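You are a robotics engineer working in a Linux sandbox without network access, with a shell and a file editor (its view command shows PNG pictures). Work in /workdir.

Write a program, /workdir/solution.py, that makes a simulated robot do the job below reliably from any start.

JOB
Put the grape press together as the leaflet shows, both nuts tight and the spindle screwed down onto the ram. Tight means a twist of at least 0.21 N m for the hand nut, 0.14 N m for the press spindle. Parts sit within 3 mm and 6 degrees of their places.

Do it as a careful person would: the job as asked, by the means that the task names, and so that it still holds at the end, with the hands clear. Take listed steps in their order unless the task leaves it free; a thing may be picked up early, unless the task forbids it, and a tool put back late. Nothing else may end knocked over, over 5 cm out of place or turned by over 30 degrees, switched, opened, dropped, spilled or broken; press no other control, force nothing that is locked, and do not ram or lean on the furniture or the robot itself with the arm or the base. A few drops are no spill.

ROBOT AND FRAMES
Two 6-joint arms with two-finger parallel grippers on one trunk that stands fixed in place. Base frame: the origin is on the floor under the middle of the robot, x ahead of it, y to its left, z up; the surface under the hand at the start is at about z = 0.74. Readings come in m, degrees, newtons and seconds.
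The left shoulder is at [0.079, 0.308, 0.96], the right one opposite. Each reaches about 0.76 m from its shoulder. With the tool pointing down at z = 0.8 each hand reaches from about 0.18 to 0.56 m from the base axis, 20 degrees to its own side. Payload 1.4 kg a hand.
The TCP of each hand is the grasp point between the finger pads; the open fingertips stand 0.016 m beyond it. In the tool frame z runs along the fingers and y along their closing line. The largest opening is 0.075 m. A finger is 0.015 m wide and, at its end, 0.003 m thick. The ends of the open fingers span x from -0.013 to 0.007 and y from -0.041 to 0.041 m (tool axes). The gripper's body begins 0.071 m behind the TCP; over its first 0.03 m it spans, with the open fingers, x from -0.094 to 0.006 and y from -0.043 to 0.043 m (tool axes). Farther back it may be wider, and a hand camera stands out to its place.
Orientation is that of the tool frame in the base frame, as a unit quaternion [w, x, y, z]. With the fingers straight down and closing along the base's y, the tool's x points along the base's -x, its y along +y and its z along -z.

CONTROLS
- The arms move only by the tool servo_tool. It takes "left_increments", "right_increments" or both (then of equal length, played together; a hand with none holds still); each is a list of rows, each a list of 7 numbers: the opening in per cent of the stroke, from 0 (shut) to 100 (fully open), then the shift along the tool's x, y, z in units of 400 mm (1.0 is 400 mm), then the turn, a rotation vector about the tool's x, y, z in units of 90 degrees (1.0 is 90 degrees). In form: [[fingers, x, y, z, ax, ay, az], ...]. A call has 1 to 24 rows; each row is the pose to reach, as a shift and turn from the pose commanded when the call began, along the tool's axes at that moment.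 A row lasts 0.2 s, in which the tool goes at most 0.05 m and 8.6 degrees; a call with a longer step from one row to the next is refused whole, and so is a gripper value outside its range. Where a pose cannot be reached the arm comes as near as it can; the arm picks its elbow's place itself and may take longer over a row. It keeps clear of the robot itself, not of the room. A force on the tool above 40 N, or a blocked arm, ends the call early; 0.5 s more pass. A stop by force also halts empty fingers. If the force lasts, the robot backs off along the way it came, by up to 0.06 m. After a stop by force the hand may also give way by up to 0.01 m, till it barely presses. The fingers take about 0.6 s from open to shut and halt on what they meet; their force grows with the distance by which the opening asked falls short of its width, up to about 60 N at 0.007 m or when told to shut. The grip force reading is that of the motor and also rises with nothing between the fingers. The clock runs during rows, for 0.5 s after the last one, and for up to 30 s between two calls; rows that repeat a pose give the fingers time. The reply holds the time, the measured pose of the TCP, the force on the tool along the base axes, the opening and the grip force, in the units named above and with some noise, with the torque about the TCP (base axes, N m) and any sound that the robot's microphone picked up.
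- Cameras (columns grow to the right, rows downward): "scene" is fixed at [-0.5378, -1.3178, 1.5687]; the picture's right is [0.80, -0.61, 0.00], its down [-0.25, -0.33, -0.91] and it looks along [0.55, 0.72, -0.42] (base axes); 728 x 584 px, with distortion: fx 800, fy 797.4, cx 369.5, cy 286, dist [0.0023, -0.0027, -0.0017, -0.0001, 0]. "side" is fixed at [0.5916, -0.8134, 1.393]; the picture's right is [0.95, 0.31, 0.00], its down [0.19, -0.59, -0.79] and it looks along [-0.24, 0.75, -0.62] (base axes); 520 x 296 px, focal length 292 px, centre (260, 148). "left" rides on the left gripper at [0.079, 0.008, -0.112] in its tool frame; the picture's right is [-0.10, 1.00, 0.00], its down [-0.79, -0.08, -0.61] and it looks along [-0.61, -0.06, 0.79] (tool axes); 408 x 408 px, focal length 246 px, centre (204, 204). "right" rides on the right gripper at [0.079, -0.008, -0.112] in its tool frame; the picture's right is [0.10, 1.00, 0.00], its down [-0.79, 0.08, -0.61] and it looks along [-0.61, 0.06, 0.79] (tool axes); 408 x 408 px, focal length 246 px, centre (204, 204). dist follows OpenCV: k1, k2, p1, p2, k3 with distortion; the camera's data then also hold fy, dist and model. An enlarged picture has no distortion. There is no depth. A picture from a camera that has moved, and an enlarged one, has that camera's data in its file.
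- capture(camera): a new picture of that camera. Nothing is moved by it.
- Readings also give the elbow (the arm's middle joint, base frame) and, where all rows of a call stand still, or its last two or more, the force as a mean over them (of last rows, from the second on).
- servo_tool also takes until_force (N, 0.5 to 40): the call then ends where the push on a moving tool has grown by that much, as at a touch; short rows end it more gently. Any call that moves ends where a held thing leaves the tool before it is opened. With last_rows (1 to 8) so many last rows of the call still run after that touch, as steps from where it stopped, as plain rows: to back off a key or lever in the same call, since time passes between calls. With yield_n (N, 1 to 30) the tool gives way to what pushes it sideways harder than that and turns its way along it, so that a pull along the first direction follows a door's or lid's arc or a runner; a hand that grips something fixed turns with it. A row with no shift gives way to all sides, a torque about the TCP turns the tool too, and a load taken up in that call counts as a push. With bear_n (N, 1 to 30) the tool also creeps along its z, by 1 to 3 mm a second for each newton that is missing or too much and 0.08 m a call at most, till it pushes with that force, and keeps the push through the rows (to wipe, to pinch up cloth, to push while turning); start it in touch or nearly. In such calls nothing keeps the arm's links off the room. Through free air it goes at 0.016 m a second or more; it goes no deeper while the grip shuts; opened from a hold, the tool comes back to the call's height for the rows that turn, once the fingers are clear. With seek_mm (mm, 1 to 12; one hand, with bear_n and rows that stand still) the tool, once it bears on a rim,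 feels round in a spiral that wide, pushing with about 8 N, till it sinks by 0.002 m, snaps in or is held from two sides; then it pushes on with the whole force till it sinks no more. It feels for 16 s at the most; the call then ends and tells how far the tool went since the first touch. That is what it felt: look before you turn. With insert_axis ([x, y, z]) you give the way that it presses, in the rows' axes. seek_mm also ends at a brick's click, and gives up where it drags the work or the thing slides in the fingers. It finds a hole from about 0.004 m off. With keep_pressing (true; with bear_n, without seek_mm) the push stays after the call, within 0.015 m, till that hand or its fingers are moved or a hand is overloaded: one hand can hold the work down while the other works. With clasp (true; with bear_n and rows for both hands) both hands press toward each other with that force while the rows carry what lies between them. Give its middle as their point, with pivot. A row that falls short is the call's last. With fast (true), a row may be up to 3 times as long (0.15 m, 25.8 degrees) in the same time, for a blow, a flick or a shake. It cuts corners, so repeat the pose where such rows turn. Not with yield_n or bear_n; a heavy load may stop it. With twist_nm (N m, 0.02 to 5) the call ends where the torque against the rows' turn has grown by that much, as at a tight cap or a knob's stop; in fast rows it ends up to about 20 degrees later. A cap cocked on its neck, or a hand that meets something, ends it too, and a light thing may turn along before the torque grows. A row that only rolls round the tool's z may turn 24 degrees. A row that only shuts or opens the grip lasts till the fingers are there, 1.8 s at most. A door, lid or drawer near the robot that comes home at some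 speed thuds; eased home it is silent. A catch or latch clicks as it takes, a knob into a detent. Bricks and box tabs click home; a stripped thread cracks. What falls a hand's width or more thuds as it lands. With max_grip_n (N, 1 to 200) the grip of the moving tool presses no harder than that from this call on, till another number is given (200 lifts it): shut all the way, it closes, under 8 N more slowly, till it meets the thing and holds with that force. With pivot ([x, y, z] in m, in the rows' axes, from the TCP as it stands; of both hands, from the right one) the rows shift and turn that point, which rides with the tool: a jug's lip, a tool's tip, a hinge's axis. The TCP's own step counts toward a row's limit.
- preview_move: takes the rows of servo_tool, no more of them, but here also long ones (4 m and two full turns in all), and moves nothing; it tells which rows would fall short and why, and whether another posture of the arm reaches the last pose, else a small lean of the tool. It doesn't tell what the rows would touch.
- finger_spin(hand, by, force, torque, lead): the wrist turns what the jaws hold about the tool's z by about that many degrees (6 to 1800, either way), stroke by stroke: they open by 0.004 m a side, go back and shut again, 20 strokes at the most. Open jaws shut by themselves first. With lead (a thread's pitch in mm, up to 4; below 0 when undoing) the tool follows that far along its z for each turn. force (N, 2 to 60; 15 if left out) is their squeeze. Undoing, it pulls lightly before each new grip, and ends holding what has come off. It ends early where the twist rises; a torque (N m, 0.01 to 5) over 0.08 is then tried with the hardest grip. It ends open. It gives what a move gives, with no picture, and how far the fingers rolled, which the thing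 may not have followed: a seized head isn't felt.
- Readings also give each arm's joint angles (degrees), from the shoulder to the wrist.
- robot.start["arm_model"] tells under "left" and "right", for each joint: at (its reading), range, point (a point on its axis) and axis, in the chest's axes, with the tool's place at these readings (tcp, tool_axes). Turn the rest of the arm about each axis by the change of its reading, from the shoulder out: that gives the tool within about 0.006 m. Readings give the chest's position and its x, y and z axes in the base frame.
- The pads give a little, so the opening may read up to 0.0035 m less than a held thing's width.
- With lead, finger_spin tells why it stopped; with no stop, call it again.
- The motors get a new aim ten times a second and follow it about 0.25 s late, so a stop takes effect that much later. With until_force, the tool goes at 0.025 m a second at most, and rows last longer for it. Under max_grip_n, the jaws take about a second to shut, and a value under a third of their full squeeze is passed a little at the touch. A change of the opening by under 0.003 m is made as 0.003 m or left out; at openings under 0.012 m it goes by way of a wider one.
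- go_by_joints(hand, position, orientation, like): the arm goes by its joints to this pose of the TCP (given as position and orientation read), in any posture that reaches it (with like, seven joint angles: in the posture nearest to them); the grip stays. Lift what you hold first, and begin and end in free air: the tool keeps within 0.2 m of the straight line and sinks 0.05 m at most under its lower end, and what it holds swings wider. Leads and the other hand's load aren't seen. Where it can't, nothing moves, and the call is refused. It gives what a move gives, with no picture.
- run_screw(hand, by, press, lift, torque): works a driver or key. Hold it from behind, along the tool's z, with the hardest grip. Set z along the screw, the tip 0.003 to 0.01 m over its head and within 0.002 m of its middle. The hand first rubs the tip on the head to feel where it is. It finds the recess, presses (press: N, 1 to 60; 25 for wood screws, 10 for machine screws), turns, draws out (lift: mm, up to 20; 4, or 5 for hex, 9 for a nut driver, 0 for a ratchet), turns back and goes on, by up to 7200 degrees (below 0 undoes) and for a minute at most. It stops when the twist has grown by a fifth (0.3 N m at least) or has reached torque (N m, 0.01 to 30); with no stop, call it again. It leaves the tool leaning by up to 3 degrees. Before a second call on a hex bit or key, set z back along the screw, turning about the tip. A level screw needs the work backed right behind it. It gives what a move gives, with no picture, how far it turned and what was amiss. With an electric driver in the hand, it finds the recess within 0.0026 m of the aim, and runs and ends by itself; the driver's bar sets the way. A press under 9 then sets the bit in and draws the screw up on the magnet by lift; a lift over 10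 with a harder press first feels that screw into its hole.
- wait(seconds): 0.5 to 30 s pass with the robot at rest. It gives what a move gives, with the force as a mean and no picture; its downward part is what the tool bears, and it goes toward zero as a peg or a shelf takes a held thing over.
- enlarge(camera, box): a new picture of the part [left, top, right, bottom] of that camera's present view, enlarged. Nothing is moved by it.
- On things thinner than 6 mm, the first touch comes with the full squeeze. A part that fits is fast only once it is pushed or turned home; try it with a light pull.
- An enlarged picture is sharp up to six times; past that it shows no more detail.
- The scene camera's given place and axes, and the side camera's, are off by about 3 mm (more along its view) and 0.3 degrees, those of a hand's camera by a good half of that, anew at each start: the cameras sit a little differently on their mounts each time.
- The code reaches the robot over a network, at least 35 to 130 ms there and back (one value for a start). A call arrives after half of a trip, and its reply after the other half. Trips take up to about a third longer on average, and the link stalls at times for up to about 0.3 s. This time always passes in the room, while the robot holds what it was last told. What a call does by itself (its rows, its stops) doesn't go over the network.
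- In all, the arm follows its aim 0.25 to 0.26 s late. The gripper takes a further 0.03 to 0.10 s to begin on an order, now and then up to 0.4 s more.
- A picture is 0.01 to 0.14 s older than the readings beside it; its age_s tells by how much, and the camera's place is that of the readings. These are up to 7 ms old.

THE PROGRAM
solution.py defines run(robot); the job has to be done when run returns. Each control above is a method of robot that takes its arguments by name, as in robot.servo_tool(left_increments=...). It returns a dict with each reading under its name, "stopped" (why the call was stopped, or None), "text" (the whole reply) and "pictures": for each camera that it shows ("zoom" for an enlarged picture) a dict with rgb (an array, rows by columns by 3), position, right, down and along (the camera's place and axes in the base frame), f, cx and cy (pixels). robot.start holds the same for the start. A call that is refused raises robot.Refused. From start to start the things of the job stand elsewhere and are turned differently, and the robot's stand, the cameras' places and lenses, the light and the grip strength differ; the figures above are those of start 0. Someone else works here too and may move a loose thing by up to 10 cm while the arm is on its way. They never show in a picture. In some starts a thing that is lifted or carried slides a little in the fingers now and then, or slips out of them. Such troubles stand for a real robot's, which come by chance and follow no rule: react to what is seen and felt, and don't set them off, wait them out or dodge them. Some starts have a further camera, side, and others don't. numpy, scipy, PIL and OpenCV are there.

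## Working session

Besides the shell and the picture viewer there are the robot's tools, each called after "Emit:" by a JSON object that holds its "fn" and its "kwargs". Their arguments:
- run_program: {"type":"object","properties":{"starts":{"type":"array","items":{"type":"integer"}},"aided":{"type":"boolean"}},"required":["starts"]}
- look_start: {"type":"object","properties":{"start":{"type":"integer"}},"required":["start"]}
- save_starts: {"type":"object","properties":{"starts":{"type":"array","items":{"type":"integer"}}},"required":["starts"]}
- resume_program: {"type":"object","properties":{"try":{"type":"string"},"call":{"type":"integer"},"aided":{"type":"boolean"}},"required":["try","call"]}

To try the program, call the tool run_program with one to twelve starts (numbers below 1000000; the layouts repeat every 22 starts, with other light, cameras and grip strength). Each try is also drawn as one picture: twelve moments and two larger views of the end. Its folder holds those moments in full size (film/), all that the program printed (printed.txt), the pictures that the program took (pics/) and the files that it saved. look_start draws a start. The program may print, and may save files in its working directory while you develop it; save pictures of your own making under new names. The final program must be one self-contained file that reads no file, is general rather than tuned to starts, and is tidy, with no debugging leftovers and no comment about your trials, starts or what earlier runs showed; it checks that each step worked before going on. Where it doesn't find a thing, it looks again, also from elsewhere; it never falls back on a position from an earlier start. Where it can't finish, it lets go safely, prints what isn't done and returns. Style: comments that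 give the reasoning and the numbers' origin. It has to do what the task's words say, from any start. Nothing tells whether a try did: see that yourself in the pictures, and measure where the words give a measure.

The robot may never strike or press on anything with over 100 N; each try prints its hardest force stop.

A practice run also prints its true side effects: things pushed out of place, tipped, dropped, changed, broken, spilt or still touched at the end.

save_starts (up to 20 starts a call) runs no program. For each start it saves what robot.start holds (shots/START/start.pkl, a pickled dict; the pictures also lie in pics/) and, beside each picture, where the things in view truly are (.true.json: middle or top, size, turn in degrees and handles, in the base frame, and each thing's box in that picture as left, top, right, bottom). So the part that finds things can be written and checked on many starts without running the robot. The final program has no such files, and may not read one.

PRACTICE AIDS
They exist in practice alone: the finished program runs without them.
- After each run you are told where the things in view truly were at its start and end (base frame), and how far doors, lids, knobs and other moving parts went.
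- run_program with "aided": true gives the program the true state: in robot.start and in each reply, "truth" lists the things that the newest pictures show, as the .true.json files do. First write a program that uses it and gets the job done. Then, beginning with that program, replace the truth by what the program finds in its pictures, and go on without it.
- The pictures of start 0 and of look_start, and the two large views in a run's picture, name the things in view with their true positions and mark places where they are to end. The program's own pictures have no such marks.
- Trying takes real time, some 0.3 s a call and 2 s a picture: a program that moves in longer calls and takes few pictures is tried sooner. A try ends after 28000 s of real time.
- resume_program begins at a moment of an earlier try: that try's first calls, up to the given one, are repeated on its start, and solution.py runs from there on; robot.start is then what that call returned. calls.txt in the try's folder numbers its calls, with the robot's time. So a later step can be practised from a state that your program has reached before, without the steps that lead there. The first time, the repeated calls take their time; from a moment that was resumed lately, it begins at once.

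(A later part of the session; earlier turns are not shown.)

```bash
cd /workdir && cat src/a_math.py src/b_arm.py
```

```text
import itertools
import math
from functools import cached_property

import cv2
import numpy as np
from numpy.lib.stride_tricks import sliding_window_view
from scipy.sparse.csgraph import shortest_path
from scipy.spatial import KDTree

# ---------------------------------------------------------------------------
# Poses: 4 x 4 matrices, metres and radians unless a name says otherwise
# ---------------------------------------------------------------------------
MM = 0.001
DEG = math.pi / 180
X, Y, Z = np.eye(3)


def unit(v):
    v = np.asarray(v, float)
    return v / np.maximum(np.linalg.norm(v, axis=-1, keepdims=True), 1e-12)


def norm(v):
    return float(np.linalg.norm(v))


def lengths(v):
    return np.sqrt(np.einsum("...i,...i", v, v))


def wrap(angle):
    return (angle + math.pi) % math.tau - math.pi


def shift(x=0.0, y=0.0, z=0.0):
    T = np.eye(4)
    T[:3, 3] = x, y, z
    return T


def turn(vector, about=None):
    """The turn by a rotation vector, about the origin or about a given point."""
    T = np.eye(4)
    T[:3, :3] = cv2.Rodrigues(np.asarray(vector, float))[0]
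    if about is not None:
        T[:3, 3] = about - T[:3, :3] @ about
    return T


def turn_of(T):
    """The rotation vector of a pose."""
    R = T[:3, :3]
    v = np.array([R[2, 1] - R[1, 2], R[0, 2] - R[2, 0], R[1, 0] - R[0, 1]]) / 2
    if norm(v) < 1e-3 and np.trace(R) < 0:
        return cv2.Rodrigues(np.ascontiguousarray(R))[0].ravel()
    return unit(v) * math.atan2(norm(v), (np.trace(R) - 1) / 2)


def inv(T):
    U = np.eye(4)
    U[:3, :3] = T[:3, :3].T
    U[:3, 3] = -T[:3, :3].T @ T[:3, 3]
    return U


def apply(T, points):
    return np.asarray(points, float) @ T[:3, :3].T + T[:3, 3]


def nudged(T, step):
    """T shifted by step[:3] and turned about its own origin by step[3:], both along the base axes."""
    return shift(*step[:3]) @ turn(step[3:], T[:3, 3]) @ T


def gap(A, B):
    """The step that nudges A onto B."""
    return np.r_[B[:3, 3] - A[:3, 3], turn_of(B @ inv(A))]


def moved(T, step):
    """T shifted by step[:3] and turned by step[3:], both along its own axes."""
    return T @ shift(*step[:3]) @ turn(step[3:])


def step_to(A, B):
    """The step that moves A onto B."""
    D = inv(A) @ B
    return np.r_[D[:3, 3], turn_of(D)]


def adjoint(T):
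    """Turns a small step along T's own axes into the same motion, told in the frame that T is given in."""
    A = np.zeros((6, 6))
    A[:3, :3] = A[3:, 3:] = T[:3, :3]
    A[:3, 3:] = np.cross(T[:3, 3], T[:3, :3].T).T
    return A


def spread(mm, degrees):
    """The covariance of a step. Either value may be one number or one for each axis."""
    return np.diag(np.r_[np.ones(3) * mm * MM, np.ones(3) * degrees * DEG] ** 2)


def ramp(value, zero, one):
    return np.clip((value - zero) / (one - zero), 0, 1)


def placed(x, y, z, yaw=0.0):
    return shift(x, y, z) @ turn(Z * yaw)


def yaw_of(T):
    return math.atan2(T[1, 0], T[0, 0])


def swing(a, b):
    """The shortest rotation vector that takes direction a to direction b."""
    c = np.cross(a, b)
    return unit(c) * math.atan2(norm(c), np.dot(a, b))


# ---------------------------------------------------------------------------
# The arms. Link lengths and joint ranges are those of robot.start["arm_model"], put in one
# form for both sides: yaw, three pitches, wrist yaw and roll.
# ---------------------------------------------------------------------------
SHOULDER = np.array([0.06, 0.3, 0.0])       # the left yaw axis, from the chest
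SHOULDER_OFFSET, UPPER_ARM, WRIST_LINK = 0.02, 0.264, 0.074
FOREARM = np.array([-0.06, 0.0, 0.245])
WRIST_TO_TCP = np.array([0.044, 0.0, 0.1663])
# The yaw is kept to the front, and the elbow (straight at 14 degrees) always a little bent.
LOWEST = np.array([-115, -86, 27, -86, -84, -116]) * DEG
HIGHEST = np.array([115, 116, 172, 86, 84, 116]) * DEG
# How far each joint's friction lets it stand from its command, as the readings show.
PLAY = np.array([0.2, 0.8, 0.5, 0.45, 0.45, 0.47]) * DEG
STIR = 0.04 * DEG                                   # less than this, a joint isn't asked to move
STIFFNESS = np.array([80, 80, 80, 10, 10, 10])      # N m per radian, from how far a push bends the arm
STROKE = 0.075
ROW_SHIFT, ROW_TURN, MOST_ROWS = 0.048, 8.4 * DEG, 24   # just within what servo_tool takes

# A finger's sections as the cameras show them, in mm in the tool frame: z, front x, back x, thickness.
FINGER = np.array([[16, 6, -5, 2.5], [0, 6.5, -14.5, 4.5], [-20, 8, -32.5, 9.5], [-52, 6, -60, 22]])


def spins(axis, angles):
    """A stack of poses, turned about base axis 0, 1 or 2."""
    i, j = (axis + 1) % 3, (axis + 2) % 3
    T = np.tile(np.eye(4), np.shape(angles) + (1, 1))
    T[..., i, i] = T[..., j, j] = np.cos(angles)
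    T[..., j, i] = np.sin(angles)
    T[..., i, j] = -T[..., j, i]
    return T


def finger_balls():
    """Balls (x, y, z, radius) that fill the finger on the +y side of a shut gripper."""
    balls = []
    for z in (14.5, 10.5, 6, 0, -7, -15, -24, -35, -47):
        front, back, thick = (np.interp(-z, -FINGER[:, 0], FINGER[:, k]) for k in (1, 2, 3))
        count = math.ceil((front - back - thick) / max(4.0, 0.7 * thick)) + 1
        balls += [(x, thick / 2, z, thick / 2) for x in np.linspace(front - thick / 2, back + thick / 2, count)]
    return np.array(balls + [(-68, 10, -52, 10), (-84, 10, -52, 10)]) * MM


def body_balls(sign):
    """Balls for the gripper's body, its roll motor, and the camera on its stalk."""
    balls = [(x, y, -76, 17) for x in (-8, -32, -56, -80) for y in (-40, -14, 14, 40)]
    balls += [(-44, 0, z, 35) for z in (-105, -135)]
    balls += [(x, 4 * sign, -123, 7) for x in range(0, 71, 14)] + [(86, 8 * sign, -121, 14)]
    return np.array(balls) * MM


FINGER_BALLS = finger_balls()
FINGERS = 2 * len(FINGER_BALLS)
LINK_BALLS = {1: np.array([(0, 0, z, 45) for z in (120, 180)] + [(0, 0, 264, 55)]) * MM,
              2: np.array([(-55, 0, 20, 52)] + [(-60, 0, z, 34) for z in (75, 115, 155, 195)] + [(-60, 0, 245, 45)]) * MM,
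              3: np.array([(0, 0, 74, 40), (-45, 0, 70, 36)]) * MM}


class Chain:
    """The geometry of one arm. Every method takes single values or stacks of them."""

    def __init__(self, side, chest):
        self.sign = 1 if side == "left" else -1
        self.base = np.asarray(chest, float) + SHOULDER * [1, self.sign, 1]
        self.body = body_balls(self.sign)

    def frames(self, q):
        """The frame of each joint, then that of the tool."""
        q = np.asarray(q)
        offsets = self.base, X * SHOULDER_OFFSET, Z * UPPER_ARM, FOREARM, Z * WRIST_LINK, 0 * Z
        frames, T = [], np.eye(4)
        for k, (axis, offset) in enumerate(zip((2, 1, 1, 1, 0, 2), offsets)):
            T = T @ shift(*offset) @ spins(axis, q[..., k])
            frames.append(T)
        return frames + [T @ shift(*WRIST_TO_TCP)]

    def tool(self, q):
        return self.frames(q)[-1]

    def jacobian(self, q):
        """How the TCP shifts and the tool turns (base axes) with each joint."""
        frames = self.frames(q)
        axes = [T[:3, axis] for T, axis in zip(frames, (2, 1, 1, 1, 0, 2))]
        return np.array([np.r_[np.cross(a, frames[-1][:3, 3] - T[:3, 3]), a] for a, T in zip(axes, frames)]).T

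    def joints(self, T):
        """The elbow-up joints for a tool pose. Out of reach, the elbow comes out straight."""
        R = T[..., :3, :3]
        wrist = T[..., :3, 3] - R @ WRIST_TO_TCP - self.base
        yaw = np.arctan2(wrist[..., 1], wrist[..., 0])
        L = spins(2, -yaw)[..., :3, :3] @ R
        pitch = np.arctan2(L[..., 0, 2], L[..., 2, 2]) % math.tau
        sideways = -np.arcsin(np.clip(L[..., 1, 2], -1, 1))
        roll = np.arctan2(L[..., 1, 0], L[..., 1, 1])
        out = np.hypot(wrist[..., 0], wrist[..., 1]) - SHOULDER_OFFSET - WRIST_LINK * np.sin(pitch)
        up = wrist[..., 2] - WRIST_LINK * np.cos(pitch)
        a, b = UPPER_ARM, norm(FOREARM)
        bend = np.arccos(np.clip((out ** 2 + up ** 2 - a * a - b * b) / (2 * a * b), -1, 1))
        shoulder = np.arctan2(out, up) - np.arctan2(b * np.sin(bend), a + b * np.cos(bend))
        elbow = bend + math.atan2(-FOREARM[0], FOREARM[2])
        return np.stack([yaw, shoulder, elbow, pitch - shoulder - elbow, sideways, roll], axis=-1)

    def balls(self, q, opening):
        """Centres and radii of balls that fill the arm: first the fingers, then the body, then the links."""
        frames = self.frames(q)
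        finger = FINGER_BALLS + [0, opening / 2, 0, 0]
        groups = [(frames[-1], np.vstack([finger, finger * [1, -1, 1, 1], self.body]))]
        groups += [(frames[k], balls) for k, balls in LINK_BALLS.items()]
        centres = [balls[:, :3] @ np.swapaxes(T[..., :3, :3], -1, -2) + T[..., None, :3, 3] for T, balls in groups]
        return np.concatenate(centres, axis=-2), np.concatenate([balls[:, 3] for _, balls in groups])


def slack(q):
    """How far the joint nearest to an end of its range is from it; below zero, the pose is out of reach."""
    return np.minimum(q - LOWEST, HIGHEST - q).min(axis=-1)


def read_pose(reply, side):
    w, *v = unit(reply[side + "_orientation"])
    return shift(*reply[side + "_position"]) @ turn(unit(v) * 2 * math.atan2(norm(v), w))


class Trouble(Exception):
    """A step didn't work out. The job takes stock and tries it again."""


class Arm(Chain):
    """Drives one arm to joint values as they are read, making up for the joints' friction and sag.

    A joint stays put while its command lies within a band round it, and trails at that band's end when
    it moves. The band's middle and half width (play) are learnt as the arm works.
    """

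    def __init__(self, robot, side):
        super().__init__(side, robot.start["chest position"])
        self.robot, self.side = robot, side
        self.note(robot.start)
        self.command = self.read.copy()
        self.width = STROKE                  # the opening asked for
        self.band = np.c_[np.zeros(6), PLAY]
        self.band_doubt = np.tile(np.diag([0.3 * DEG, 0.2 * DEG]) ** 2, (6, 1, 1))
        self.weight, self.lever = 0.0, 0 * Z

    def note(self, reply):
        self.read = read_pose(reply, self.side)
        self.q = self.joints(self.read)
        self.angles = list(reply[self.side + "_joint angles"])
        self.opening = reply[self.side + "_opening"]
        self.torque = np.array(reply[self.side + "_ft_torque"])

    def arrived(self, reply, command, expected=None):
        """Takes in the reply to a move. True if it was stopped by what was `expected`; other stops are Trouble."""
        self.note(reply)
        stopped = reply["stopped"]
        self.command = self.read.copy() if stopped else command     # as the robot has it
        if stopped and not (expected and expected in stopped):
            raise Trouble(f"the {self.side} arm was stopped: {stopped}")
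        return bool(stopped)

    def send(self, poses, widths=None, **options):
        """Commands the poses, a row each. True if they were ended by the twist that was asked for."""
        plan = list(zip(poses, widths or [self.width] * len(poses)))
        for first in range(0, len(plan), MOST_ROWS):
            part = plan[first:first + MOST_ROWS]
            steps = [(inv(self.command) @ T, width) for T, width in part]
            rows = [[100 * width / STROKE, *(D[:3, 3] / 0.4), *(turn_of(D) / (90 * DEG))] for D, width in steps]
            reply = self.robot.servo_tool(**{self.side + "_increments": np.array(rows).tolist()}, **options)
            command, self.width = part[-1]
            if self.arrived(reply, command, "twist" if "twist_nm" in options else None):
                return True
        return False

    def rows_through(self, commands, pace=1.0):
        """Poses through the joint commands, as few as rows of `pace` times the full length allow."""
        poses, q = [self.command], self.joints(self.command)
        for goal in commands:
            for count in itertools.count(1):
                more = list(self.tool(np.linspace(q, goal, count + 1)[1:]))
                steps = np.array([gap(A, B) for A, B in zip(poses[-1:] + more, more)])
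                if max(lengths(steps[:, :3]).max() / ROW_SHIFT, lengths(steps[:, 3:]).max() / ROW_TURN) <= pace:
                    break
            poses, q = poses + more, goal
        return poses[1:]

    def carry(self, mass, point=(0, 0, 0)):
        """Tells the arm what it bears from now on, and where in the tool frame."""
        self.weight, self.lever = 9.81 * mass, np.array(point)
        self.band_doubt[1:4, 0, 0] += (0.2 * DEG) ** 2

    def sag(self, q):
        """How far the command has to lie from each joint for it to be in the middle of its band."""
        lift = np.r_[Z, np.cross(self.tool(q)[:3, :3] @ self.lever, Z)] * self.weight
        return self.band[:, 0] + lift @ self.jacobian(q) / STIFFNESS

    def lead(self, path):
        """Commands for a joint path, each at the end of the band toward which its joint moves."""
        play = self.band[:, 1]
        ahead = np.clip(self.joints(self.command) - self.q - self.sag(self.q), -play, play)
        commands, last = [], self.q
        for q in path:
            moving = np.abs(q - last) > STIR
            ahead = np.where(moving, play * np.sign(q - last), ahead)
            if not commands:
                commands.append(last + self.sag(last) + ahead)      # takes up the play, so all joints start together
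            last = np.where(moving, q, last)
            commands.append(last + self.sag(last) + ahead)
        return commands

    def follow(self, path, pace=1.0, **options):
        """Moves along a joint path."""
        far = min(1.0, norm(path[-1] - self.q) / (60 * DEG))
        self.band_doubt += far * np.diag([0.2 * DEG, 0.08 * DEG]) ** 2
        poses = self.rows_through(self.lead(path), pace)
        return self.send(poses + poses[-1:], **options)

    def jump(self, command):
        """A short step by joints: it is truer than rows are, and doesn't build on the last command."""
        T = self.tool(command)
        half = turn_of(T) / 2
        quaternion = [math.cos(norm(half)), *(unit(half) * math.sin(norm(half))).tolist()]
        try:
            reply = self.robot.go_by_joints(hand=self.side, position=T[:3, 3].tolist(), orientation=quaternion,
                                            like=self.angles)
        except self.robot.Refused:
            self.send(self.rows_through([command]))
        else:
            self.arrived(reply, T)

    def step(self, q):
        """One jump toward joint values. How far each joint gets tells where its band ends."""
        before, command = self.q, self.lead([q])[-1]
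        self.jump(command)
        way = np.sign(q - before) * (np.abs(q - before) > STIR)
        # A joint that didn't stir has its band's end a little farther still.
        stuck = (self.q - before) * way < 0.75 * STIR
        surprise = command - self.q - self.sag(self.q) - way * (self.band[:, 1] - 2 * STIR * stuck)
        for k in np.flatnonzero(way):
            h, P = np.array([1, way[k]]), self.band_doubt[k] + np.diag([0.05 * DEG, 0.01 * DEG]) ** 2
            gain = P @ h / (h @ P @ h + (0.13 * DEG) ** 2)
            self.band[k] += gain * surprise[k]
            self.band_doubt[k] = P - np.outer(gain, h @ P)
        self.band[:, 1] = np.clip(self.band[:, 1], 0.3 * PLAY, 3 * PLAY)

    def settle(self, q, within, tip=(0, 0, 0)):
        """Corrects in free air until `tip` (tool frame) is read that near its place, sideways.

        Height counts half as much, and a turn by a lever of 0.04 m.
        """
        goal = self.tool(q) @ shift(*tip)
        for _ in range(6):
            error = gap(self.read @ shift(*tip), goal)
            if max(norm(error[:2]), abs(error[2]) / 2, 0.04 * norm(error[3:])) < within:
                break
            self.step(q)

    def relax(self):
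        """Puts the command in the middle of the friction band, so that the arm pushes on nothing."""
        self.jump(self.q + self.sag(self.q))

    def fingers(self, width, **options):
        self.send([self.command], [min(width, STROKE)], **options)
```

```bash
cd /workdir && cat src/c_shapes.py
```

```text
# ---------------------------------------------------------------------------
# Shapes: edges to find a thing by, solids to keep clear of and to be hidden by
# ---------------------------------------------------------------------------
RED, WARM, BLACK, PALE, STEEL = range(5)    # paint; wood and brass; knobs; white plastic; bare metal
TELLING = np.array([1, 1, 1, 0.25, 0.15])   # how much each colour says: the table is pale too, and steel mirrors
OUT, IN, UP, DOWN = (1, 0), (-1, 0), (0, 1), (0, -1)    # face normals of round things: radial, axial
ENDLESS = 9000.0


def radial(degrees):
    angles = np.asarray(degrees) * DEG
    return np.stack([np.cos(angles), np.sin(angles), 0 * angles], axis=-1)


class Shape:
    """Built in mm, kept in m.

    An edge is a row of samples, each with its two faces' normals. A sharp edge shows while either face
    does. A bevelled one shows only as the outline, its radius out from the sample, and so does the flank
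    of a cylinder (side +1 or -1). A solid is what a box and an upright ring have in common.
    """

    def __init__(self, spacing):
        self.spacing, self.samples, self.solids, self.marks = spacing, [], [], []

    def edge(self, points, tangents, a, b, length, bevel=0.0, side=0):
        count = len(points)
        columns = [np.broadcast_to(v, (count, 3)) for v in (points * MM, tangents, a, b)]
        self.samples.append(np.c_[(*columns, np.tile([bevel * MM, side, length * MM / count], (count, 1)))])

    def shares(self, length):
        count = max(2, round(length / self.spacing))
        return (np.arange(count) + 0.5) / count

    def line(self, start, end, a, b, bevel=0.0, side=0):
        way = np.subtract(end, start, dtype=float)
        self.edge(start + np.outer(self.shares(norm(way)), way), unit(way), a, b, norm(way), bevel, side)

    def arc(self, centre, radius, a, b, start=0, end=360, bevel=0.0):
        length = radius * (end - start) * DEG
        out = radial(start + (end - start) * self.shares(max(length, self.spacing * (end - start) / 24)))
        self.edge(centre + radius * out, np.cross(Z, out), out * a[0] + Z * a[1], out * b[0] + Z * b[1], length, bevel)

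    def hole(self, x, y, z, radius, face=UP):
        self.arc((x, y, z), radius, face, face)

    def solid(self, stuff, low, high, ring=(0, 0, 0, ENDLESS)):
        self.solids.append([*low, *high, *ring, stuff])

    def ring(self, stuff, x, y, inner, outer, bottom, top, from_x=-ENDLESS):
        self.solid(stuff, (max(x - outer, from_x), y - outer, bottom), (x + outer, y + outer, top), (x, y, inner, outer))

    def cylinder(self, stuff, x, y, radius, bottom, top, ends=(DOWN, UP), bore=0):
        for side in (-1, 1):
            self.line((x, y, bottom), (x, y, top), 0 * Z, 0 * Z, radius, side)
        for end in ends:
            self.arc((x, y, top if end == UP else bottom), radius, OUT, end)
        self.ring(stuff, x, y, bore, radius, bottom, top)

    def box(self, stuff, low, high, bevel=0.0):
        corners = np.array([low, high]) + [[bevel], [-bevel]]
        for k, i, j in ((0, 1, 2), (1, 2, 0), (2, 0, 1)):
            for m, n in itertools.product((0, 1), repeat=2):
                ends = corners.astype(float)
                ends[:, i], ends[:, j] = corners[m, i], corners[n, j]
                self.line(*ends, np.eye(3)[i] * (2 * m - 1), np.eye(3)[j] * (2 * n - 1), bevel)
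        self.solid(stuff, np.add(low, 0.3 * bevel), np.subtract(high, 0.3 * bevel))

    def knob(self, lobes, radius, corner, dip, bottom, top):
        """A polygon with round corners, whose sides dip in a little."""
        half = 180 / lobes
        for angle in np.arange(lobes) * 2 * half:
            here, there = (radius - corner) * radial([angle, angle + 2 * half])
            before, after = radial([angle - half, angle + half])
            for z, end in ((bottom, DOWN), (top, UP)):
                out = after * (corner - dip) + Z * z
                self.line(here + out, there + out, after, Z * end[1])
                self.arc(here + Z * z, corner, OUT, end, angle - half, angle + half)
            self.line(here + Z * bottom, here + Z * top, before, after, corner)
        self.ring(BLACK, 0, 0, 0, (radius - corner) * math.cos(half * DEG) + corner - dip, bottom, top)

    def done(self):
        E, S = np.vstack(self.samples), np.array(self.solids, float)
        self.points, self.tangents, self.face_a, self.face_b = (E[:, k:k + 3] for k in (0, 3, 6, 9))
        self.bevel, self.side, self.length = E[:, 12:].T
        self.low, self.high, self.axis = S[:, 0:3] * MM, S[:, 3:6] * MM, S[:, 6:8] * MM
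        self.inner, self.outer = S[:, 8] * MM, S[:, 9] * MM
        self.bounds = np.array([self.low.min(axis=0), self.high.max(axis=0)])
        self.middle = self.bounds.mean(axis=0)
        # The skin: points spread evenly just over the surface; under each is a spot to take the colour at.
        cloud = np.random.default_rng(0).uniform(self.bounds[0] - MM, self.bounds[1] + MM, (12000, 3))
        self.skin = cloud[np.abs(self.distance(cloud) - MM) < 0.8 * MM][:260]
        slope = np.stack([self.distance(self.skin + e * 1e-5) - self.distance(self.skin) for e in np.eye(3)], axis=1)
        self.spots = self.skin - unit(slope) * (self.distance(self.skin)[:, None] + MM)
        self.stuff = S[self.distances(self.skin).argmin(axis=1), 10].astype(int)
        if self.marks:
            marks = np.array(self.marks)
            self.spots, self.stuff = marks[:, :3] * MM, marks[:, 3].astype(int)
            self.skin, self.middle = self.spots + Z * MM, self.spots.mean(axis=0)
        self.radius = lengths(np.vstack([self.skin, self.points]) - self.middle).max()
        self.extent = norm(np.abs(self.bounds - self.middle).max(axis=0))
        return self

    def telling(self, eye):
        """How much each spot's colour says, seen from the eye: little at a graze."""
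        return TELLING[self.stuff] * np.maximum((unit(self.skin - self.spots) * unit(eye - self.spots)).sum(axis=1), 0.02)

    def distances(self, points):
        """From each point to each solid; below zero inside."""
        p = points[..., None, :]
        box = np.maximum(self.low - p, p - self.high)
        away = lengths(p[..., :2] - self.axis)
        ring = np.maximum(np.where(self.inner > 0, self.inner - away, -1), away - self.outer)
        flat = np.maximum(lengths(np.maximum(box[..., :2], 0)) + np.minimum(box[..., :2].max(axis=-1), 0), ring)
        return np.hypot(np.maximum(flat, 0), np.maximum(box[..., 2], 0)) + np.minimum(np.maximum(flat, box[..., 2]), 0)

    def distance(self, points):
        return self.distances(points).min(axis=-1)

    def hides(self, points, eye):
        """Whether a solid lies between each point and the eye."""
        p, way = points[:, None], (eye - points + 1e-12)[:, None]
        near, far = (self.low - p) / way, (self.high - p) / way
        enter = np.maximum(np.minimum(near, far).max(axis=-1), 0)
        leave = np.minimum(np.maximum(near, far).min(axis=-1), 1)
        off, flat = p[..., :2] - self.axis, lengths(way[..., :2])
        closest = -(off * way[..., :2]).sum(axis=-1) / flat ** 2
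        miss = (off ** 2).sum(axis=-1) - (closest * flat) ** 2
        outer, inner = (np.sqrt(np.maximum(r ** 2 - miss, 0)) / flat for r in (self.outer, self.inner))
        enter, leave = np.maximum(enter, closest - outer), np.minimum(leave, closest + outer)
        return ((enter < leave) & ((enter < closest - inner) | (leave > closest + inner))).any(axis=1)

    def outline(self, eye, most=None):
        """The edge samples seen from the eye: points, the same just off the surface, tangents, lengths, and
        which of them part the shape from something else."""
        sight = unit(eye - self.points)
        a, b = (self.face_a * sight).sum(axis=1), (self.face_b * sight).sum(axis=1)
        shown = np.flatnonzero((self.side != 0) | np.where(self.bevel > 0, a * b < 0, np.maximum(a, b) > 0.05))
        if most and len(shown) > most:
            shown = shown[np.linspace(0, len(shown) - 1, most).astype(int)]
        tangents, side, bevel = self.tangents[shown], self.side[shown], self.bevel[shown, None]
        outward = self.face_a[shown] + self.face_b[shown]
        across = unit(np.cross(tangents, sight[shown]))
        across *= np.where(side != 0, side, np.sign((across * outward).sum(axis=1)))[:, None]
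        points = self.points[shown] + across * bevel
        lifted = points + 0.4 * MM * np.where(bevel > 0, across, outward)
        seen = ~self.hides(lifted, eye)
        outer = (a * b <= 0) | (a == b)
        return points[seen], lifted[seen], tangents[seen], self.length[shown][seen], outer[shown][seen]


# The sizes below (mm) were measured in enlarged pictures of the parts. Each part's origin is in the
# middle of its underside, z up as it sits in the press.
FLOOR, ROD_X, ROD_TOP = 12, 100, 170
DISH_FLOOR, SIEVE_STEP, SIEVE_HOLE = 4, 10, 1.6
EYE_X, EYE_Y, EYE_TOP = 10, 77, 78
LEG, RAM_HEIGHT, TUBE_LENGTH, BAR_HEIGHT, NUT_HEIGHT, SPINDLE_LENGTH = 22, 100, 113, 22, 18, 82
PEG_Y, PEG_FOOT, PEG_TOP, HOLDER_TOP = 35, 16, 51, 40
STAPLE_HOLES, SPINDLE_HOLE = (-70, -5), 68


def pan_shape():
    """The origin is on the table under the ring's middle; the rods are along x, the spout points to -y."""
    s = Shape(3.5)
    s.box(RED, (-122.2, -90.1, 1.9), (122.2, 90.1, 11.8), bevel=4.9)
    for radius, face in ((74, OUT), (68, IN)):
        s.arc(Z * 23.6, radius, face, UP, -78, 258)
        s.arc(Z * 11.8, radius, face, face, -78, 258)
    s.ring(RED, 0, 0, 68, 74, 11, 23.6)
    for sign in (-1, 1):
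        s.cylinder(STEEL, sign * ROD_X, 0, 5, 11.8, 148, ends=(UP,))
        s.cylinder(STEEL, sign * ROD_X, 0, 3.85, 148, ROD_TOP - 1, ends=())
        s.arc((sign * ROD_X, 0, ROD_TOP), 2.9, (1, 1), UP)
        s.box(RED, (sign * 11.7 - 2, -118, 11.8), (sign * 11.7 + 2, -74, 23.6))
    return s.done()


def dish_shape():
    s = Shape(3)
    s.cylinder(STEEL, 0, 0, 55, 0, 17, bore=52)
    s.arc(Z * 17, 52, IN, UP)
    s.arc(Z * DISH_FLOOR, 52, IN, IN)
    s.ring(STEEL, 0, 0, 0, 52, 0, DISH_FLOOR - 0.5)
    return s.done()


def sieve_shape():
    """The four circles on which the dish's holes lie."""
    s = Shape(0.8)
    for k in range(1, 5):
        s.hole(0, 0, DISH_FLOOR, k * SIEVE_STEP)
    s.ring(STEEL, 0, 0, 52, 55, 0, 17)
    return s.done()


def half_shape():
    """The origin is the basket's axis; nine staves bulge toward +x, with two hoops and two eyes."""
    s = Shape(4)
    for middle in range(-80, 81, 20):
        for radius, face in ((65.2, OUT), (57.3, IN)):
            s.arc(0 * Z, radius, face, DOWN, middle - 8.6, middle + 8.6)
            s.arc(Z * 85, radius, face, UP, middle - 8.6, middle + 8.6)
    for sign in (-1, 1):
        out = radial(sign * 88.8)
        end = sign * np.cross(Z, out)
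        s.line(out * 57.3, out * 57.3 + Z * 85, -out, end)
        s.line(out * 65.2, out * 65.2 + Z * 85, out, end)
        s.line(out * 57.3 + Z * 85, out * 65.2 + Z * 85, Z, end)
    s.ring(WARM, 0, 0, 57.3, 65.2, 0, 85, from_x=1.7)
    for bottom, top in ((16, 28), (64, 77)):
        s.arc(Z * bottom, 66.3, OUT, DOWN, -88, 88)
        s.arc(Z * top, 66.3, OUT, UP, -88, 88)
        s.ring(STEEL, 0, 0, 65, 66.3, bottom, top, from_x=1.7)
    for y in (-EYE_Y, EYE_Y):
        s.cylinder(STEEL, EYE_X, y, 8.5, 62, EYE_TOP)
        s.hole(EYE_X, y, EYE_TOP, 5.7)
    return s.done()


def staple_shape():
    s = Shape(1.5)
    s.box(WARM, (-16, -6, LEG), (16, 6, 38), bevel=2)
    for x in (-EYE_X, EYE_X):
        s.cylinder(STEEL, x, 0, 2.75, 3, LEG, ends=())
        s.ring(STEEL, x, 0, 0, 1.5, 0, 3)
    return s.done()


def ram_shape():
    s = Shape(3)
    s.cylinder(WARM, 0, 0, 48.6, 0.8, 15.3)
    s.cylinder(WARM, 0, 0, 14.7, 15.3, 94.3, ends=(DOWN,))
    s.cylinder(STEEL, 0, 0, 15.6, 94.3, RAM_HEIGHT - 0.7)
    return s.done()


def tube_shape():
    s = Shape(2)
    s.cylinder(STEEL, 0, 0, 9.5, 0, TUBE_LENGTH, bore=6)
    s.hole(0, 0, TUBE_LENGTH, 6.7)
    s.hole(0, 0, 0, 6.7, DOWN)
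    return s.done()


def bar_shape():
    s = Shape(3)
    s.box(RED, (-118, -15, 0), (118, 15, BAR_HEIGHT))
    for x, radius in ((-ROD_X, 6), (0, 6.85), (ROD_X, 6)):
        s.hole(x, 0, BAR_HEIGHT, radius)
        s.hole(x, 0, 0, radius, DOWN)
    return s.done()


def nut_shape():
    s = Shape(1.5)
    s.knob(8, 16, 3.8, 0.3, 5.2, 16.2)
    s.ring(BLACK, 0, 0, 0, 14, 15, NUT_HEIGHT - 0.2)
    s.arc(Z * NUT_HEIGHT, 14.3, OUT, UP, bevel=0.1)
    s.cylinder(BLACK, 0, 0, 8.4, 0, 5.2, ends=(DOWN,))
    s.hole(0, 0, NUT_HEIGHT, 4.3)
    s.hole(0, 0, 0, 4.3, DOWN)
    return s.done()


def spindle_shape():
    s = Shape(2)
    s.knob(6, 25, 5.5, 0.1, 67.8, 81.2)
    s.ring(BLACK, 0, 0, 0, 20, 66.5, SPINDLE_LENGTH - 0.5)
    s.cylinder(BLACK, 0, 0, 9.2, 60.5, 66.5, ends=(DOWN,))
    s.cylinder(STEEL, 0, 0, 5.5, 5, 60.5, ends=())
    s.arc(0 * Z, 3, (1, -1), DOWN)
    s.ring(STEEL, 0, 0, 0, 3, 0, 5)
    return s.done()


def stand_shape(half_x, half_y, top):
    """A white block on a thin black foot."""
    s = Shape(4)
    s.box(PALE, (-half_x, -half_y, 3.7), (half_x, half_y, top))
    return s


def tube_stand_shape():
    s = stand_shape(30, 70, PEG_FOOT)
    for y in (-PEG_Y, PEG_Y):
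        s.ring(PALE, 0, y, 0, 5, PEG_FOOT, PEG_TOP)
    return s.done()


def holder_shape():
    s = stand_shape(105, 27.5, HOLDER_TOP)
    for x, leg in itertools.product(STAPLE_HOLES, (-EYE_X, EYE_X)):
        s.hole(x + leg, 0, HOLDER_TOP, 4.1)
    s.hole(SPINDLE_HOLE, 0, HOLDER_TOP, 7.1)
    return s.done()


def leaflet_shape():
    """An A3 board, y up its face, with a prop behind. It is known by its last drawing, a red square on white."""
    s = Shape(3)
    square = [(82, 21.5), (159, 21.5), (159, 79.5), (82, 79.5)]
    for start, end in zip(square, square[1:] + square[:1]):
        s.line((*start, 0), (*end, 0), Z, Z)
    s.marks += [(x, y, 0, RED) for x in (88, 96, 145, 153) for y in (27, 34, 67, 74)]
    s.marks += [(x, y, 0, PALE) for x in (60, 72, 169, 181) for y in range(20, 83, 6)]
    s.solid(PALE, (-210, 0, -5), (210, 297, 0))
    s.solid(PALE, (-90, 60, -110), (90, 220, -5))
    return s.done()


def fingers_shape(opening):
    """Both fingers as the hand's own camera sees them: the edges of their front faces."""
    s = Shape(2)
    half = opening / MM / 2
    sections = [(15.5, 6, 1, 2), (0, 6.5, 0.3, 4.5), (-20, 8, 1.5, 9.5), (-40, 6.8, 1.8, 18.5)]
    for sign in (-1, 1):
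        for (z0, x0, *near), (z1, x1, *far) in zip(sections, sections[1:]):
            for y0, y1 in zip(near, far):
                s.line((x0, sign * (half + y0), z0), (x1, sign * (half + y1), z1), X, X)
    s.solid(BLACK, (-60, -40, -70), (0, 40, -60))
    return s.done()


def trunk_shape():
    """The beam that carries the arms, with their feet and a mast; the origin is the chest."""
    s = Shape(50)
    s.box(BLACK, (-80, -432, -172), (169, 432, -110))
    s.ring(BLACK, -46, 0, 0, 30, -110, 800)
    for y in (-300, 300):
        s.ring(BLACK, 60, y, 0, 40, -110, 0)
    return s.done()
```

```bash
cd /workdir && cat src/d_vision.py src/e_kinds.py
```

```text
# ---------------------------------------------------------------------------
# Pictures: scoring and fitting a shape's pose against one picture
# ---------------------------------------------------------------------------
SLANTS = 8      # edge directions told apart when scanning


def camera_pose(picture):
    u, _, v = np.linalg.svd(np.array([picture[axis] for axis in ("right", "down", "along")]).T)
    T = shift(*picture["position"])
    T[:3, :3] = u @ v
    return T


class View:
    """A picture and what is worked out from it. Poses and points are in the camera's frame."""

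    def __init__(self, rgb, focal, centre):
        self.rgb, self.focal, self.centre = np.asarray(rgb, np.float32), focal, np.asarray(centre, float)
        self.size = np.array(self.rgb.shape[1::-1])
        # Logarithms make a contrast count the same in light and shade; the 20 keeps black from being all grain.
        self.tones = cv2.GaussianBlur(np.log(self.rgb + 20), (0, 0), 0.8)
        self.blind = np.zeros(self.rgb.shape[:2], np.float32)

    @classmethod
    def of(cls, picture, balance=1):
        return cls(picture["rgb"] * np.float32(balance), picture["f"], (picture["cx"] - 0.5, picture["cy"] - 0.5))

    def project(self, points):
        return self.centre + self.focal * points[..., :2] / np.maximum(points[..., 2:], 1e-3)

    def inside(self, pixels, margin=3):
        return ((pixels > margin) & (pixels < self.size - 1 - margin)).all(axis=-1)

    @cached_property
    def halved(self):
        view = View(cv2.pyrDown(self.rgb), self.focal / 2, self.centre / 2)
        view.blind, view.stuffs = cv2.pyrDown(self.blind), [cv2.pyrDown(stuff) for stuff in self.stuffs]
        return view

    def reduced(self, scale):
        """The picture halved until a pixel is about `scale` of the present ones."""
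        return self.halved.reduced(scale / 2) if scale > 1.5 and self.size.min() > 60 else self

    @cached_property
    def gradients(self):
        return cv2.Sobel(self.tones, -1, 1, 0) / 8, cv2.Sobel(self.tones, -1, 0, 1) / 8

    @cached_property
    def grain(self):
        """The gradient that blank surfaces show."""
        return float(np.percentile(np.hypot(*map(lengths, self.gradients)), 35))

    @cached_property
    def stuffs(self):
        """For each stuff, a map of how much the pixels look like it."""
        hue, saturation, value = cv2.split(cv2.cvtColor(cv2.GaussianBlur(self.rgb, (0, 0), 0.6) / 255, cv2.COLOR_RGB2HSV))
        hue = (hue + 60) % 360 - 60
        # With the white balanced, the table's saturation is under 0.2 and that of wood over 0.45.
        # Red lies round a hue of 0 degrees, wood and brass at 20 to 50.
        coloured = ramp(saturation, 0.26, 0.38) * ramp(value, 0.06, 0.12)
        red = coloured * ramp(hue, 19, 12) * ramp(hue, -40, -25)
        warm = coloured * ramp(hue, 10, 17) * ramp(hue, 70, 58)
        grey = 1 - np.maximum(red, warm)
        black = ramp(value / np.percentile(value, 92), 0.5, 0.33) * grey
        return [stuff.astype(np.float32) for stuff in (red, warm, black, grey - black, grey)]

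    @cached_property
    def layers(self):
        """One map of edges for each slant, then one for each stuff."""
        gx, gy = self.gradients
        slopes = [lengths(gx * math.cos(a) + gy * math.sin(a)) for a in np.arange(SLANTS) * math.pi / SLANTS]
        layers = []
        for k, slope in enumerate(slopes):
            edges = ramp(slope - 1.3 * slopes[k - SLANTS // 2], self.grain, self.grain + 0.03) * (1 - self.blind)
            # Where edges lie all about, as on print, a match says little.
            layers.append(cv2.GaussianBlur(edges, (0, 0), 0.9) - cv2.blur(edges, (15, 15)))
        return np.array(layers + [stuff * (1 - self.blind) for stuff in self.stuffs], np.float32)

    @cached_property
    def padded(self):
        return np.pad(self.layers, ((0, 0), (2 * WIDEST_SCAN,) * 2, (2 * WIDEST_SCAN,) * 2))

    def windows(self, layers, pixels, weights, reach):
        """The weighted sum of the layers' surroundings at the pixels."""
        corner = np.round(pixels).astype(int) + 2 * WIDEST_SCAN - reach
        side = 2 * reach + 1
        near = ((corner >= 0) & (corner + side <= self.size + 4 * WIDEST_SCAN)).all(axis=1)
        stack = sliding_window_view(self.padded, (side, side), axis=(1, 2))
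        return np.tensordot(weights[near].astype(np.float32), stack[layers[near], corner[near, 1], corner[near, 0]], 1)

    def dots(self, radius):
        """The pixels of spots of about that radius which are darker than all round them."""
        grey = cv2.GaussianBlur(self.tones.mean(axis=2), (0, 0), 0.4 * radius)
        n = math.ceil(2 * radius)
        around = cv2.erode(grey, cv2.circle(np.zeros((2 * n + 1,) * 2, np.uint8), (n, n), n, 1))
        y, x = np.array(np.nonzero(((around > grey + 0.03 + self.grain) & (grey == cv2.erode(grey, None)))[1:-1, 1:-1])) + 1
        before, after = np.c_[grey[y, x - 1], grey[y - 1, x]], np.c_[grey[y, x + 1], grey[y + 1, x]]
        return np.c_[x, y] + (before - after) / (2 * (before + after) - 4 * grey[y, x, None] + 1e-9)

    def edges_near(self, pixels, normals, reach):
        """How far along each normal the likeliest edge lies, and how clear it is (0 to 1)."""
        offsets = np.arange(-math.ceil(reach) - 1, math.ceil(reach) + 1.1, 0.5)
        lines = pixels[:, None] + normals[:, None] * offsets[:, None]
        along = normals[:, None, ::-1] * [1.5, -1.5]
        tones = sum(cv2.remap(self.tones, (lines + k * along).astype(np.float32), None, cv2.INTER_LINEAR,
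                              borderMode=cv2.BORDER_REPLICATE) for k in (-1, 0, 1)) / 3
        slope, offsets = lengths(tones[:, 2:] - tones[:, :-2]), offsets[2:-2]
        before, here, after = slope[:, :-2], slope[:, 1:-1], slope[:, 2:]
        merit = np.minimum(here, 0.12) * (here > before) * (here >= after) * np.exp(-0.5 * (offsets / (0.6 * reach)) ** 2)
        best = np.arange(len(pixels)), merit.argmax(axis=1)
        peak = 0.25 * (before - after)[best] / np.minimum((before + after - 2 * here)[best], -1e-6)
        floor = 0.006 + 1.5 * self.grain
        return offsets[best[1]] + np.clip(peak, -0.5, 0.5), ramp(here[best], floor, floor + 0.05) * (merit[best] > 0)


WIDEST_SCAN = 24    # pixels to either side; farther searches use a reduced picture


def trace(view, pose, points, tangents, spans):
    """Pixels, normals and lengths in pixels of edge samples."""
    pixels = view.project(apply(pose, points))
    along = view.project(apply(pose, points + tangents * spans[:, None])) - pixels
    return pixels, unit(along)[:, ::-1] * [1, -1], lengths(along)


def slopes(view, pose, points, normals):
    """How many pixels each point goes along its normal, for a step along the shape's axes."""
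    seen_at = apply(pose, points)
    depthward = -(normals * seen_at[:, :2]).sum(axis=1) / seen_at[:, 2]
    slope = (np.c_[normals, depthward] * view.focal / seen_at[:, 2:]) @ pose[:3, :3]
    return np.c_[slope, np.cross(points, slope)]


def variants(view, shape, pose, doubt):
    """Poses to start a fit from. It finds plain shifts by itself, but other changes of the outline only
    within some 3 pixels, so these are tried along the two ways in which the doubt warps it the most."""
    points, _, tangents, spans, _ = shape.outline(inv(pose)[:3, 3], most=150)
    pixels, normals, _ = trace(view, pose, points, tangents, spans)
    shown = view.inside(pixels) & (apply(pose, points)[:, 2] > 0.02)
    poses = [pose]
    if shown.sum() > 10:
        points, normals, root = points[shown], normals[shown], np.linalg.cholesky(doubt)
        J = slopes(view, pose, points, normals) @ root
        shifts = np.linalg.lstsq(normals, J, rcond=0.05)[0]
        _, sizes, ways = np.linalg.svd((J - normals @ shifts) / math.sqrt(len(J)), full_matrices=False)
        depth = apply(pose, points)[:, 2].mean()
        for size, way, most in zip(sizes, ways, (5, 2)):
            count = min(round(2 * size / 2.5), most)
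            for sigmas in np.setdiff1d(np.linspace(-2, 2, 2 * count + 1), 0) if count else ():
                poses.append(shift(*-sigmas * shifts @ way * depth / view.focal, 0) @ moved(pose, sigmas * root @ way))
    return poses


def scan(view, shape, pose, reach, hidden=None):
    """How well edges and colours agree with the picture, for each shift of the shape across it."""
    eye = inv(pose)[:3, 3]
    points, lifted, tangents, spans, _ = shape.outline(eye, most=220)
    few = np.arange(min(len(shape.skin), 110))
    few = few[~shape.hides(shape.skin[few], eye)]
    seen = np.ones(len(points), bool)
    if hidden:
        seen, few = ~hidden(lifted), few[~hidden(shape.skin[few])]
    pixels, normals, spans = trace(view, pose, points[seen], tangents[seen], spans[seen])
    slants = np.round(np.arctan2(normals[:, 1], normals[:, 0]) / math.pi * SLANTS).astype(int) % SLANTS
    edges = view.windows(slants, pixels, spans / (spans.sum() + 1e-9), reach)
    spots, weights = view.project(apply(pose, shape.spots[few])), shape.telling(eye)[few]
    return edges, view.windows(SLANTS + shape.stuff[few], spots, weights / (weights.sum() + 1e-9), reach)


def shifted(view, shape, pose, scores):
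    """The pose shifted across the picture to where the scores peak."""
    peak = np.array(np.unravel_index(scores.argmax(), scores.shape))[::-1] - len(scores) // 2
    return shift(*(peak * apply(pose, shape.middle)[2] / view.focal), 0) @ pose


class Fit:
    """A shape's pose fitted to a picture, from a guess whose covariance is `doubt`, or from a better `start`.

    pose      in the camera's frame
    weight    what the picture alone says of it: the inverse covariance of a step along the shape's axes
    share     how much of the outline is in view, and pixels: how long that is
    support   how much of that lies on edges of the picture
    colour    how much of the surface in view has the right colour
    """

    def __init__(self, view, shape, guess, doubt, hidden=None, start=None, reach=None):
        self.view, self.shape, self.pose = view, shape, guess if start is None else start
        self.guess, self.prior = guess, np.linalg.inv(doubt)
        self.hidden = (lambda points: hidden(apply(self.pose, points))) if hidden else None
        self.share = self.pixels = self.support = self.colour = 0.0
        self.scale = view.focal / max(apply(guess, shape.middle)[2], 0.03)
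        about_middle = adjoint(shift(*-shape.middle))
        across = guess[:2, :3] @ (about_middle @ doubt @ about_middle.T)[:3, :3] @ guess[:2, :3].T
        if self.draw_in(self.scale * (reach or math.sqrt(np.linalg.eigvalsh(across)[-1]))):
            spots, eye = view.project(apply(self.pose, shape.spots)), inv(self.pose)[:3, 3]
            seen = view.inside(spots) & ~shape.hides(shape.skin, eye)
            if hidden:
                seen &= ~self.hidden(shape.skin)
            weights, (x, y) = shape.telling(eye)[seen], np.round(spots[seen]).astype(int).T
            colours = [view.stuffs[stuff][j - 1:j + 2, i - 1:i + 2].max() for stuff, i, j in zip(shape.stuff[seen], x, y)]
            self.colour = (weights @ np.array(colours) + 0.7) / (weights.sum() + 1)

    @property
    def merit(self):
        return self.support + 0.5 * self.colour

    @property
    def sure(self):
        return self.support > 0.8 and self.colour > 0.7

    def draw_in(self, sigma):
        """Scans a reduced picture some `sigma` pixels round the pose, then refines it up to full size."""
        coarse = self.view.reduced(max(sigma / 6, min(sigma / 2, self.shape.radius * self.scale / 40)))
        sigma *= coarse.focal / self.view.focal
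        reach = int(np.clip(3 * sigma, 2, WIDEST_SCAN))
        edges, colour = scan(coarse, self.shape, self.pose, reach, self.hidden)
        away = np.hypot(*np.mgrid[-reach:reach + 1, -reach:reach + 1]) / (sigma + 1)
        self.pose = shifted(coarse, self.shape, self.pose, edges + 0.3 * colour - 0.008 * away ** 2)
        levels = [self.view]
        while levels[0] is not coarse:
            levels.insert(0, levels[0].halved)
        return (all(self.refine(level, (5, 4, 3, 3) if level is coarse else (3, 2.5, 2)) for level in levels)
                and self.refine(self.view, (2, 2)))

    def samples(self, view, shape):
        """The edge samples that the picture can show: points, tangents, lengths, and which are on the outline."""
        points, lifted, tangents, spans, outer = shape.outline(inv(self.pose)[:3, 3])
        pixels, _, drawn = trace(view, self.pose, points, tangents, spans)
        seen = view.inside(pixels) & (apply(self.pose, points)[:, 2] > 0.02)
        if self.hidden:
            seen[seen] = ~self.hidden(lifted[seen])
        self.share, self.pixels = spans[seen].sum() / (spans.sum() + 1e-9), drawn[seen].sum()
        return points[seen], tangents[seen], spans[seen], outer[seen]

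    def step(self, view, points, normals, off, weights):
        """A Gauss-Newton step that moves the points by `off` pixels along their normals."""
        J = slopes(view, self.pose, points, normals)
        self.weight, self.pull = J.T @ (J * weights[:, None]), J.T @ (weights * off)
        step = np.linalg.solve(self.weight + self.prior, self.pull + self.prior @ step_to(self.pose, self.guess))
        self.pose, self.pull = moved(self.pose, step), self.pull - self.weight @ step

    def refine(self, view, reaches):
        """Draws the outline onto the nearest edges."""
        points, tangents, spans, outer = self.samples(view, self.shape)
        if len(points) < 8:
            return False
        for reach in reaches:
            pixels, normals, drawn = trace(view, self.pose, points, tangents, spans)
            off, clear = view.edges_near(pixels, normals, reach)
            # Eight pixels of clear edge count as one measurement good to a pixel.
            counts = np.minimum(drawn / 8, 1)
            self.step(view, points, normals, off, counts * clear / (1 + (off / (0.4 * reach)) ** 2))
        slack = 0.1 * MM * self.scale
        on_edge = ramp(clear, 0, 0.4) * ramp(np.abs(off), 1.8 + slack, 0.9 + slack)
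        # Two faces of one colour may meet without a trace, so a missing inner edge counts little.
        counts = counts * np.where(outer, 1, 0.35)
        self.support = counts @ on_edge / counts.sum() if view is self.view else 0.0
        return True


class SieveFit(Fit):
    """The dish's rim is faint and doubled, but its holes are crisp. They lie on circles, whatever its turn."""

    def draw_in(self, sigma):
        view = self.view
        points, tangents, spans, _ = self.samples(view, SIEVE)
        holes = view.dots(SIEVE_HOLE * MM * self.scale)
        if len(points) < 60 or not len(holes):
            return len(points) >= 60
        pitch = 1.2 * MM * self.scale
        steps = np.arange(-(count := min(math.ceil(3 * sigma / pitch), 20)), count + 1) * pitch
        shifts = np.stack(np.meshgrid(steps, steps), axis=-1)
        tree = KDTree(view.project(apply(self.pose, points)))
        away = tree.query(holes - shifts[:, :, None], distance_upper_bound=2 * pitch)[0]
        scores = np.exp(-(away / pitch) ** 2).sum(axis=-1) - 0.3 * (lengths(shifts) / (sigma + pitch)) ** 2
        self.pose = shift(*shifts.reshape(-1, 2)[scores.argmax()] / self.scale, 0) @ self.pose
        points, tangents, spans, _ = self.samples(view, SIEVE)
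        if len(points) < 60:
            return False
        for reach in np.array([2, 1.5, 1, 0.7, 0.7]) * MM * self.scale:
            pixels, normals, _ = trace(view, self.pose, points, tangents, spans)
            away, k = KDTree(pixels).query(holes)
            off, near = ((holes - pixels[k]) * normals[k]).sum(axis=1), away < 2 * reach
            self.step(view, points[k], normals[k], off, 4 * near / (1 + (off / (0.5 * reach)) ** 2))
        # Each circle has six holes more than the last, so they are 2 pi / 6 circle steps apart.
        expected = spans.sum() / (SIEVE_STEP * MM * math.tau / 6)
        self.support = min(1.0, (near & (np.abs(off) < reach)).sum() / (0.85 * expected))
        return True


# ---------------------------------------------------------------------------
# The kinds of things: how they lie on the table, and where the fingers can take them
# ---------------------------------------------------------------------------
TABLE = 0.74
UPRIGHT = np.eye(4)
LEANS = range(-50, 71, 10)


def tipped(axis, degrees, height):
    """A way to lie: tipped about an axis, with the origin that many mm over the table."""
    return shift(0, 0, height * MM) @ turn(axis * degrees * DEG)


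class Grip:
    """A pose of the tool in a part's frame, with the part's width there."""

    def __init__(self, pose, width, cost=0.0, square=None):
        self.pose, self.width, self.cost, self.square = pose, width, cost, square or self

    @cached_property
    def makeshifts(self):
        """The same grip a little askew or shallower, for tight spots. Shutting the fingers squares the part up."""
        grips = []
        for tip, cant, twist, back in itertools.product((0, 5), (0, -12, 12, -22, 22), (0, -15, 15, -30, 30), (0, 3)):
            askew = turn(Z * twist * DEG) @ turn(np.array([cant, -tip, 0]) * DEG, Z * 8 * MM)
            back += abs(cant) * DEG * self.width / MM / 3
            grips.append(Grip(self.pose @ askew @ shift(0, 0, -back * MM), self.width + (abs(cant) + abs(twist) / 2) / 8 * MM,
                              self.cost + (abs(cant) + abs(twist)) / 8 + back / 4, self))
        return grips


def grips(point, yaw, leans, depth, width, cost=0.0):
    """Grips with the pads on either side of `point` (mm), which lies `depth` beyond the TCP.

    The tool leans about its closing line, which gains reach. Leaning backward costs more: it puts the
    fingers between the camera and the part's lower end.
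    """
    return [Grip(placed(*np.array(point) * MM, yaw * DEG) @ turn(Y * (180 - lean) * DEG) @ shift(0, 0, -depth * MM),
                 width * MM, cost + min(abs(lean), 90) * (0.01 if lean > 0 else 0.04)) for lean in leans]


class Kind:
    """`period` is the turn about its z (degrees) after which it looks the same; 0 for a smooth round thing.

    `rests` are the ways it can lie, first the one to set it down in; `wobble` is the cost of doing so.
    `mass` (kg) is reckoned from how far it makes the arm sag.
    """

    def __init__(self, name, shape, count, period, mass=0.0, rests=(UPRIGHT,), grips=(), wobble=0):
        self.name, self.shape, self.count, self.period, self.mass = name, shape, count, period, mass
        self.rests, self.grips, self.wobble = rests, grips, wobble
        self.round = period < 90
        self.turns = spins(2, np.arange(0, 360, 15 if self.round else period) * DEG)    # all as good as each other
        self.stuff = int(np.bincount(shape.stuff, TELLING[shape.stuff]).argmax())

    def lying(self, step, rests=None):
        """Its poses on the table, `step` degrees apart, each with its middle over the origin."""
        poses = []
        for rest in rests or self.rests:
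            standing = abs(rest[2, 2]) > 0.99
            yaws = np.arange(0, max(self.period, 1) if standing else 360, step)
            rolls = (0, self.period / 2) if self.round and self.period and not standing else (0,)
            for yaw, roll in itertools.product(yaws, rolls):
                pose = turn(Z * yaw * DEG) @ rest @ turn(Z * roll * DEG)
                poses.append(shift(*-apply(pose, self.shape.middle)[:2], TABLE) @ pose)
        return poses

    def stance(self, pose):
        """The pose with a round thing's roll taken out, so that its y lies level."""
        if not self.round:
            return pose
        axis, T = pose[:3, 2], pose.copy()
        T[:3, 1] = unit(np.cross(axis, X) if abs(axis[2]) > 0.9 else np.cross(Z, axis))
        T[:3, 0] = np.cross(T[:3, 1], axis)
        return T


# The grips keep the fingertips 3 mm or more over what the part stands on, at any lean.
PAN = Kind("pan", pan_shape(), 1, 360)
LEAFLET = Kind("leaflet", leaflet_shape(), 1, 360, rests=[tipped(X, 60, 5)])
HOLDER = Kind("parts holder", holder_shape(), 1, 360)
TUBE_STAND = Kind("spacer holder", tube_stand_shape(), 1, 180)
DISH = Kind("strainer dish", dish_shape(), 1, 0, 0.06,
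            grips=[g for y in (-53.5, 53.5) for g in grips((0, y, 13), 0, LEANS[4:], 10, 3)])
SIEVE = sieve_shape()
HALF = Kind("basket half", half_shape(), 2, 360, 0.17,
            grips=[g for stave in range(-60, 61, 20) for side in (-90, 90)
                   for g in grips(61.7 * radial(stave) + Z * 75, stave + side, LEANS[4:], 4, 8, abs(stave) / 60)]
            + [g for y in (-71, 71) for yaw in (0, 180) for g in grips((EYE_X, y, 72), yaw, LEANS[6:], 6, 29, 4)])
STAPLE = Kind("staple", staple_shape(), 2, 180, 0.03, [UPRIGHT, tipped(X, 90, 6)],
              grips((0, 0, 31.5), 90, range(-30, 31, 10), 9.5, 32) + grips((0, 0, 34), 0, LEANS, 10, 12, 0.5)
              + [g for side in (-1, 1) for g in grips((0, -2.5 * side, 31.5), 90, side * np.arange(40, 131, 10), 11, 32)], 1)
RAM = Kind("ram", ram_shape(), 1, 0, 0.12, grips=grips((0, 0, 88), 0, LEANS, 4, 30))
TUBE = Kind("spacer tube", tube_shape(), 2, 0, 0.05,
            grips=grips((0, 0, 100), 0, LEANS, 4, 19) + grips((0, 0, 80), 0, LEANS, 4, 19, 0.7), wobble=1)
BAR = Kind("crossbar", bar_shape(), 1, 180, 0.2,
           grips=[g for x in (0, -20, 20, -40, 40, -60, 60) for g in grips((x, 0, 15), 0, LEANS, 5, 30, abs(x) / 15)])
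NUT = Kind("nut", nut_shape(), 2, 45, 0.02, grips=grips((0, 0, 11.5), 0, LEANS, 10, 31))
SPINDLE = Kind("spindle", spindle_shape(), 1, 60, 0.07, [tipped(Y, 73, 5), tipped(X, 180, SPINDLE_LENGTH), UPRIGHT],
               grips((0, 0, 74.5), 0, range(-110, 131, 10), 6, 48)
               + [g for z in (25, 42) for side in (-1, 1) for g in grips((0, 0, z), 0, side * np.arange(50, 141, 10), 10, 11, 1)])
# Large things first: once they are known, their pieces can't be taken for small ones.
KINDS = PAN, LEAFLET, HALF, RAM, BAR, HOLDER, DISH, TUBE_STAND, TUBE, SPINDLE, NUT, STAPLE
```

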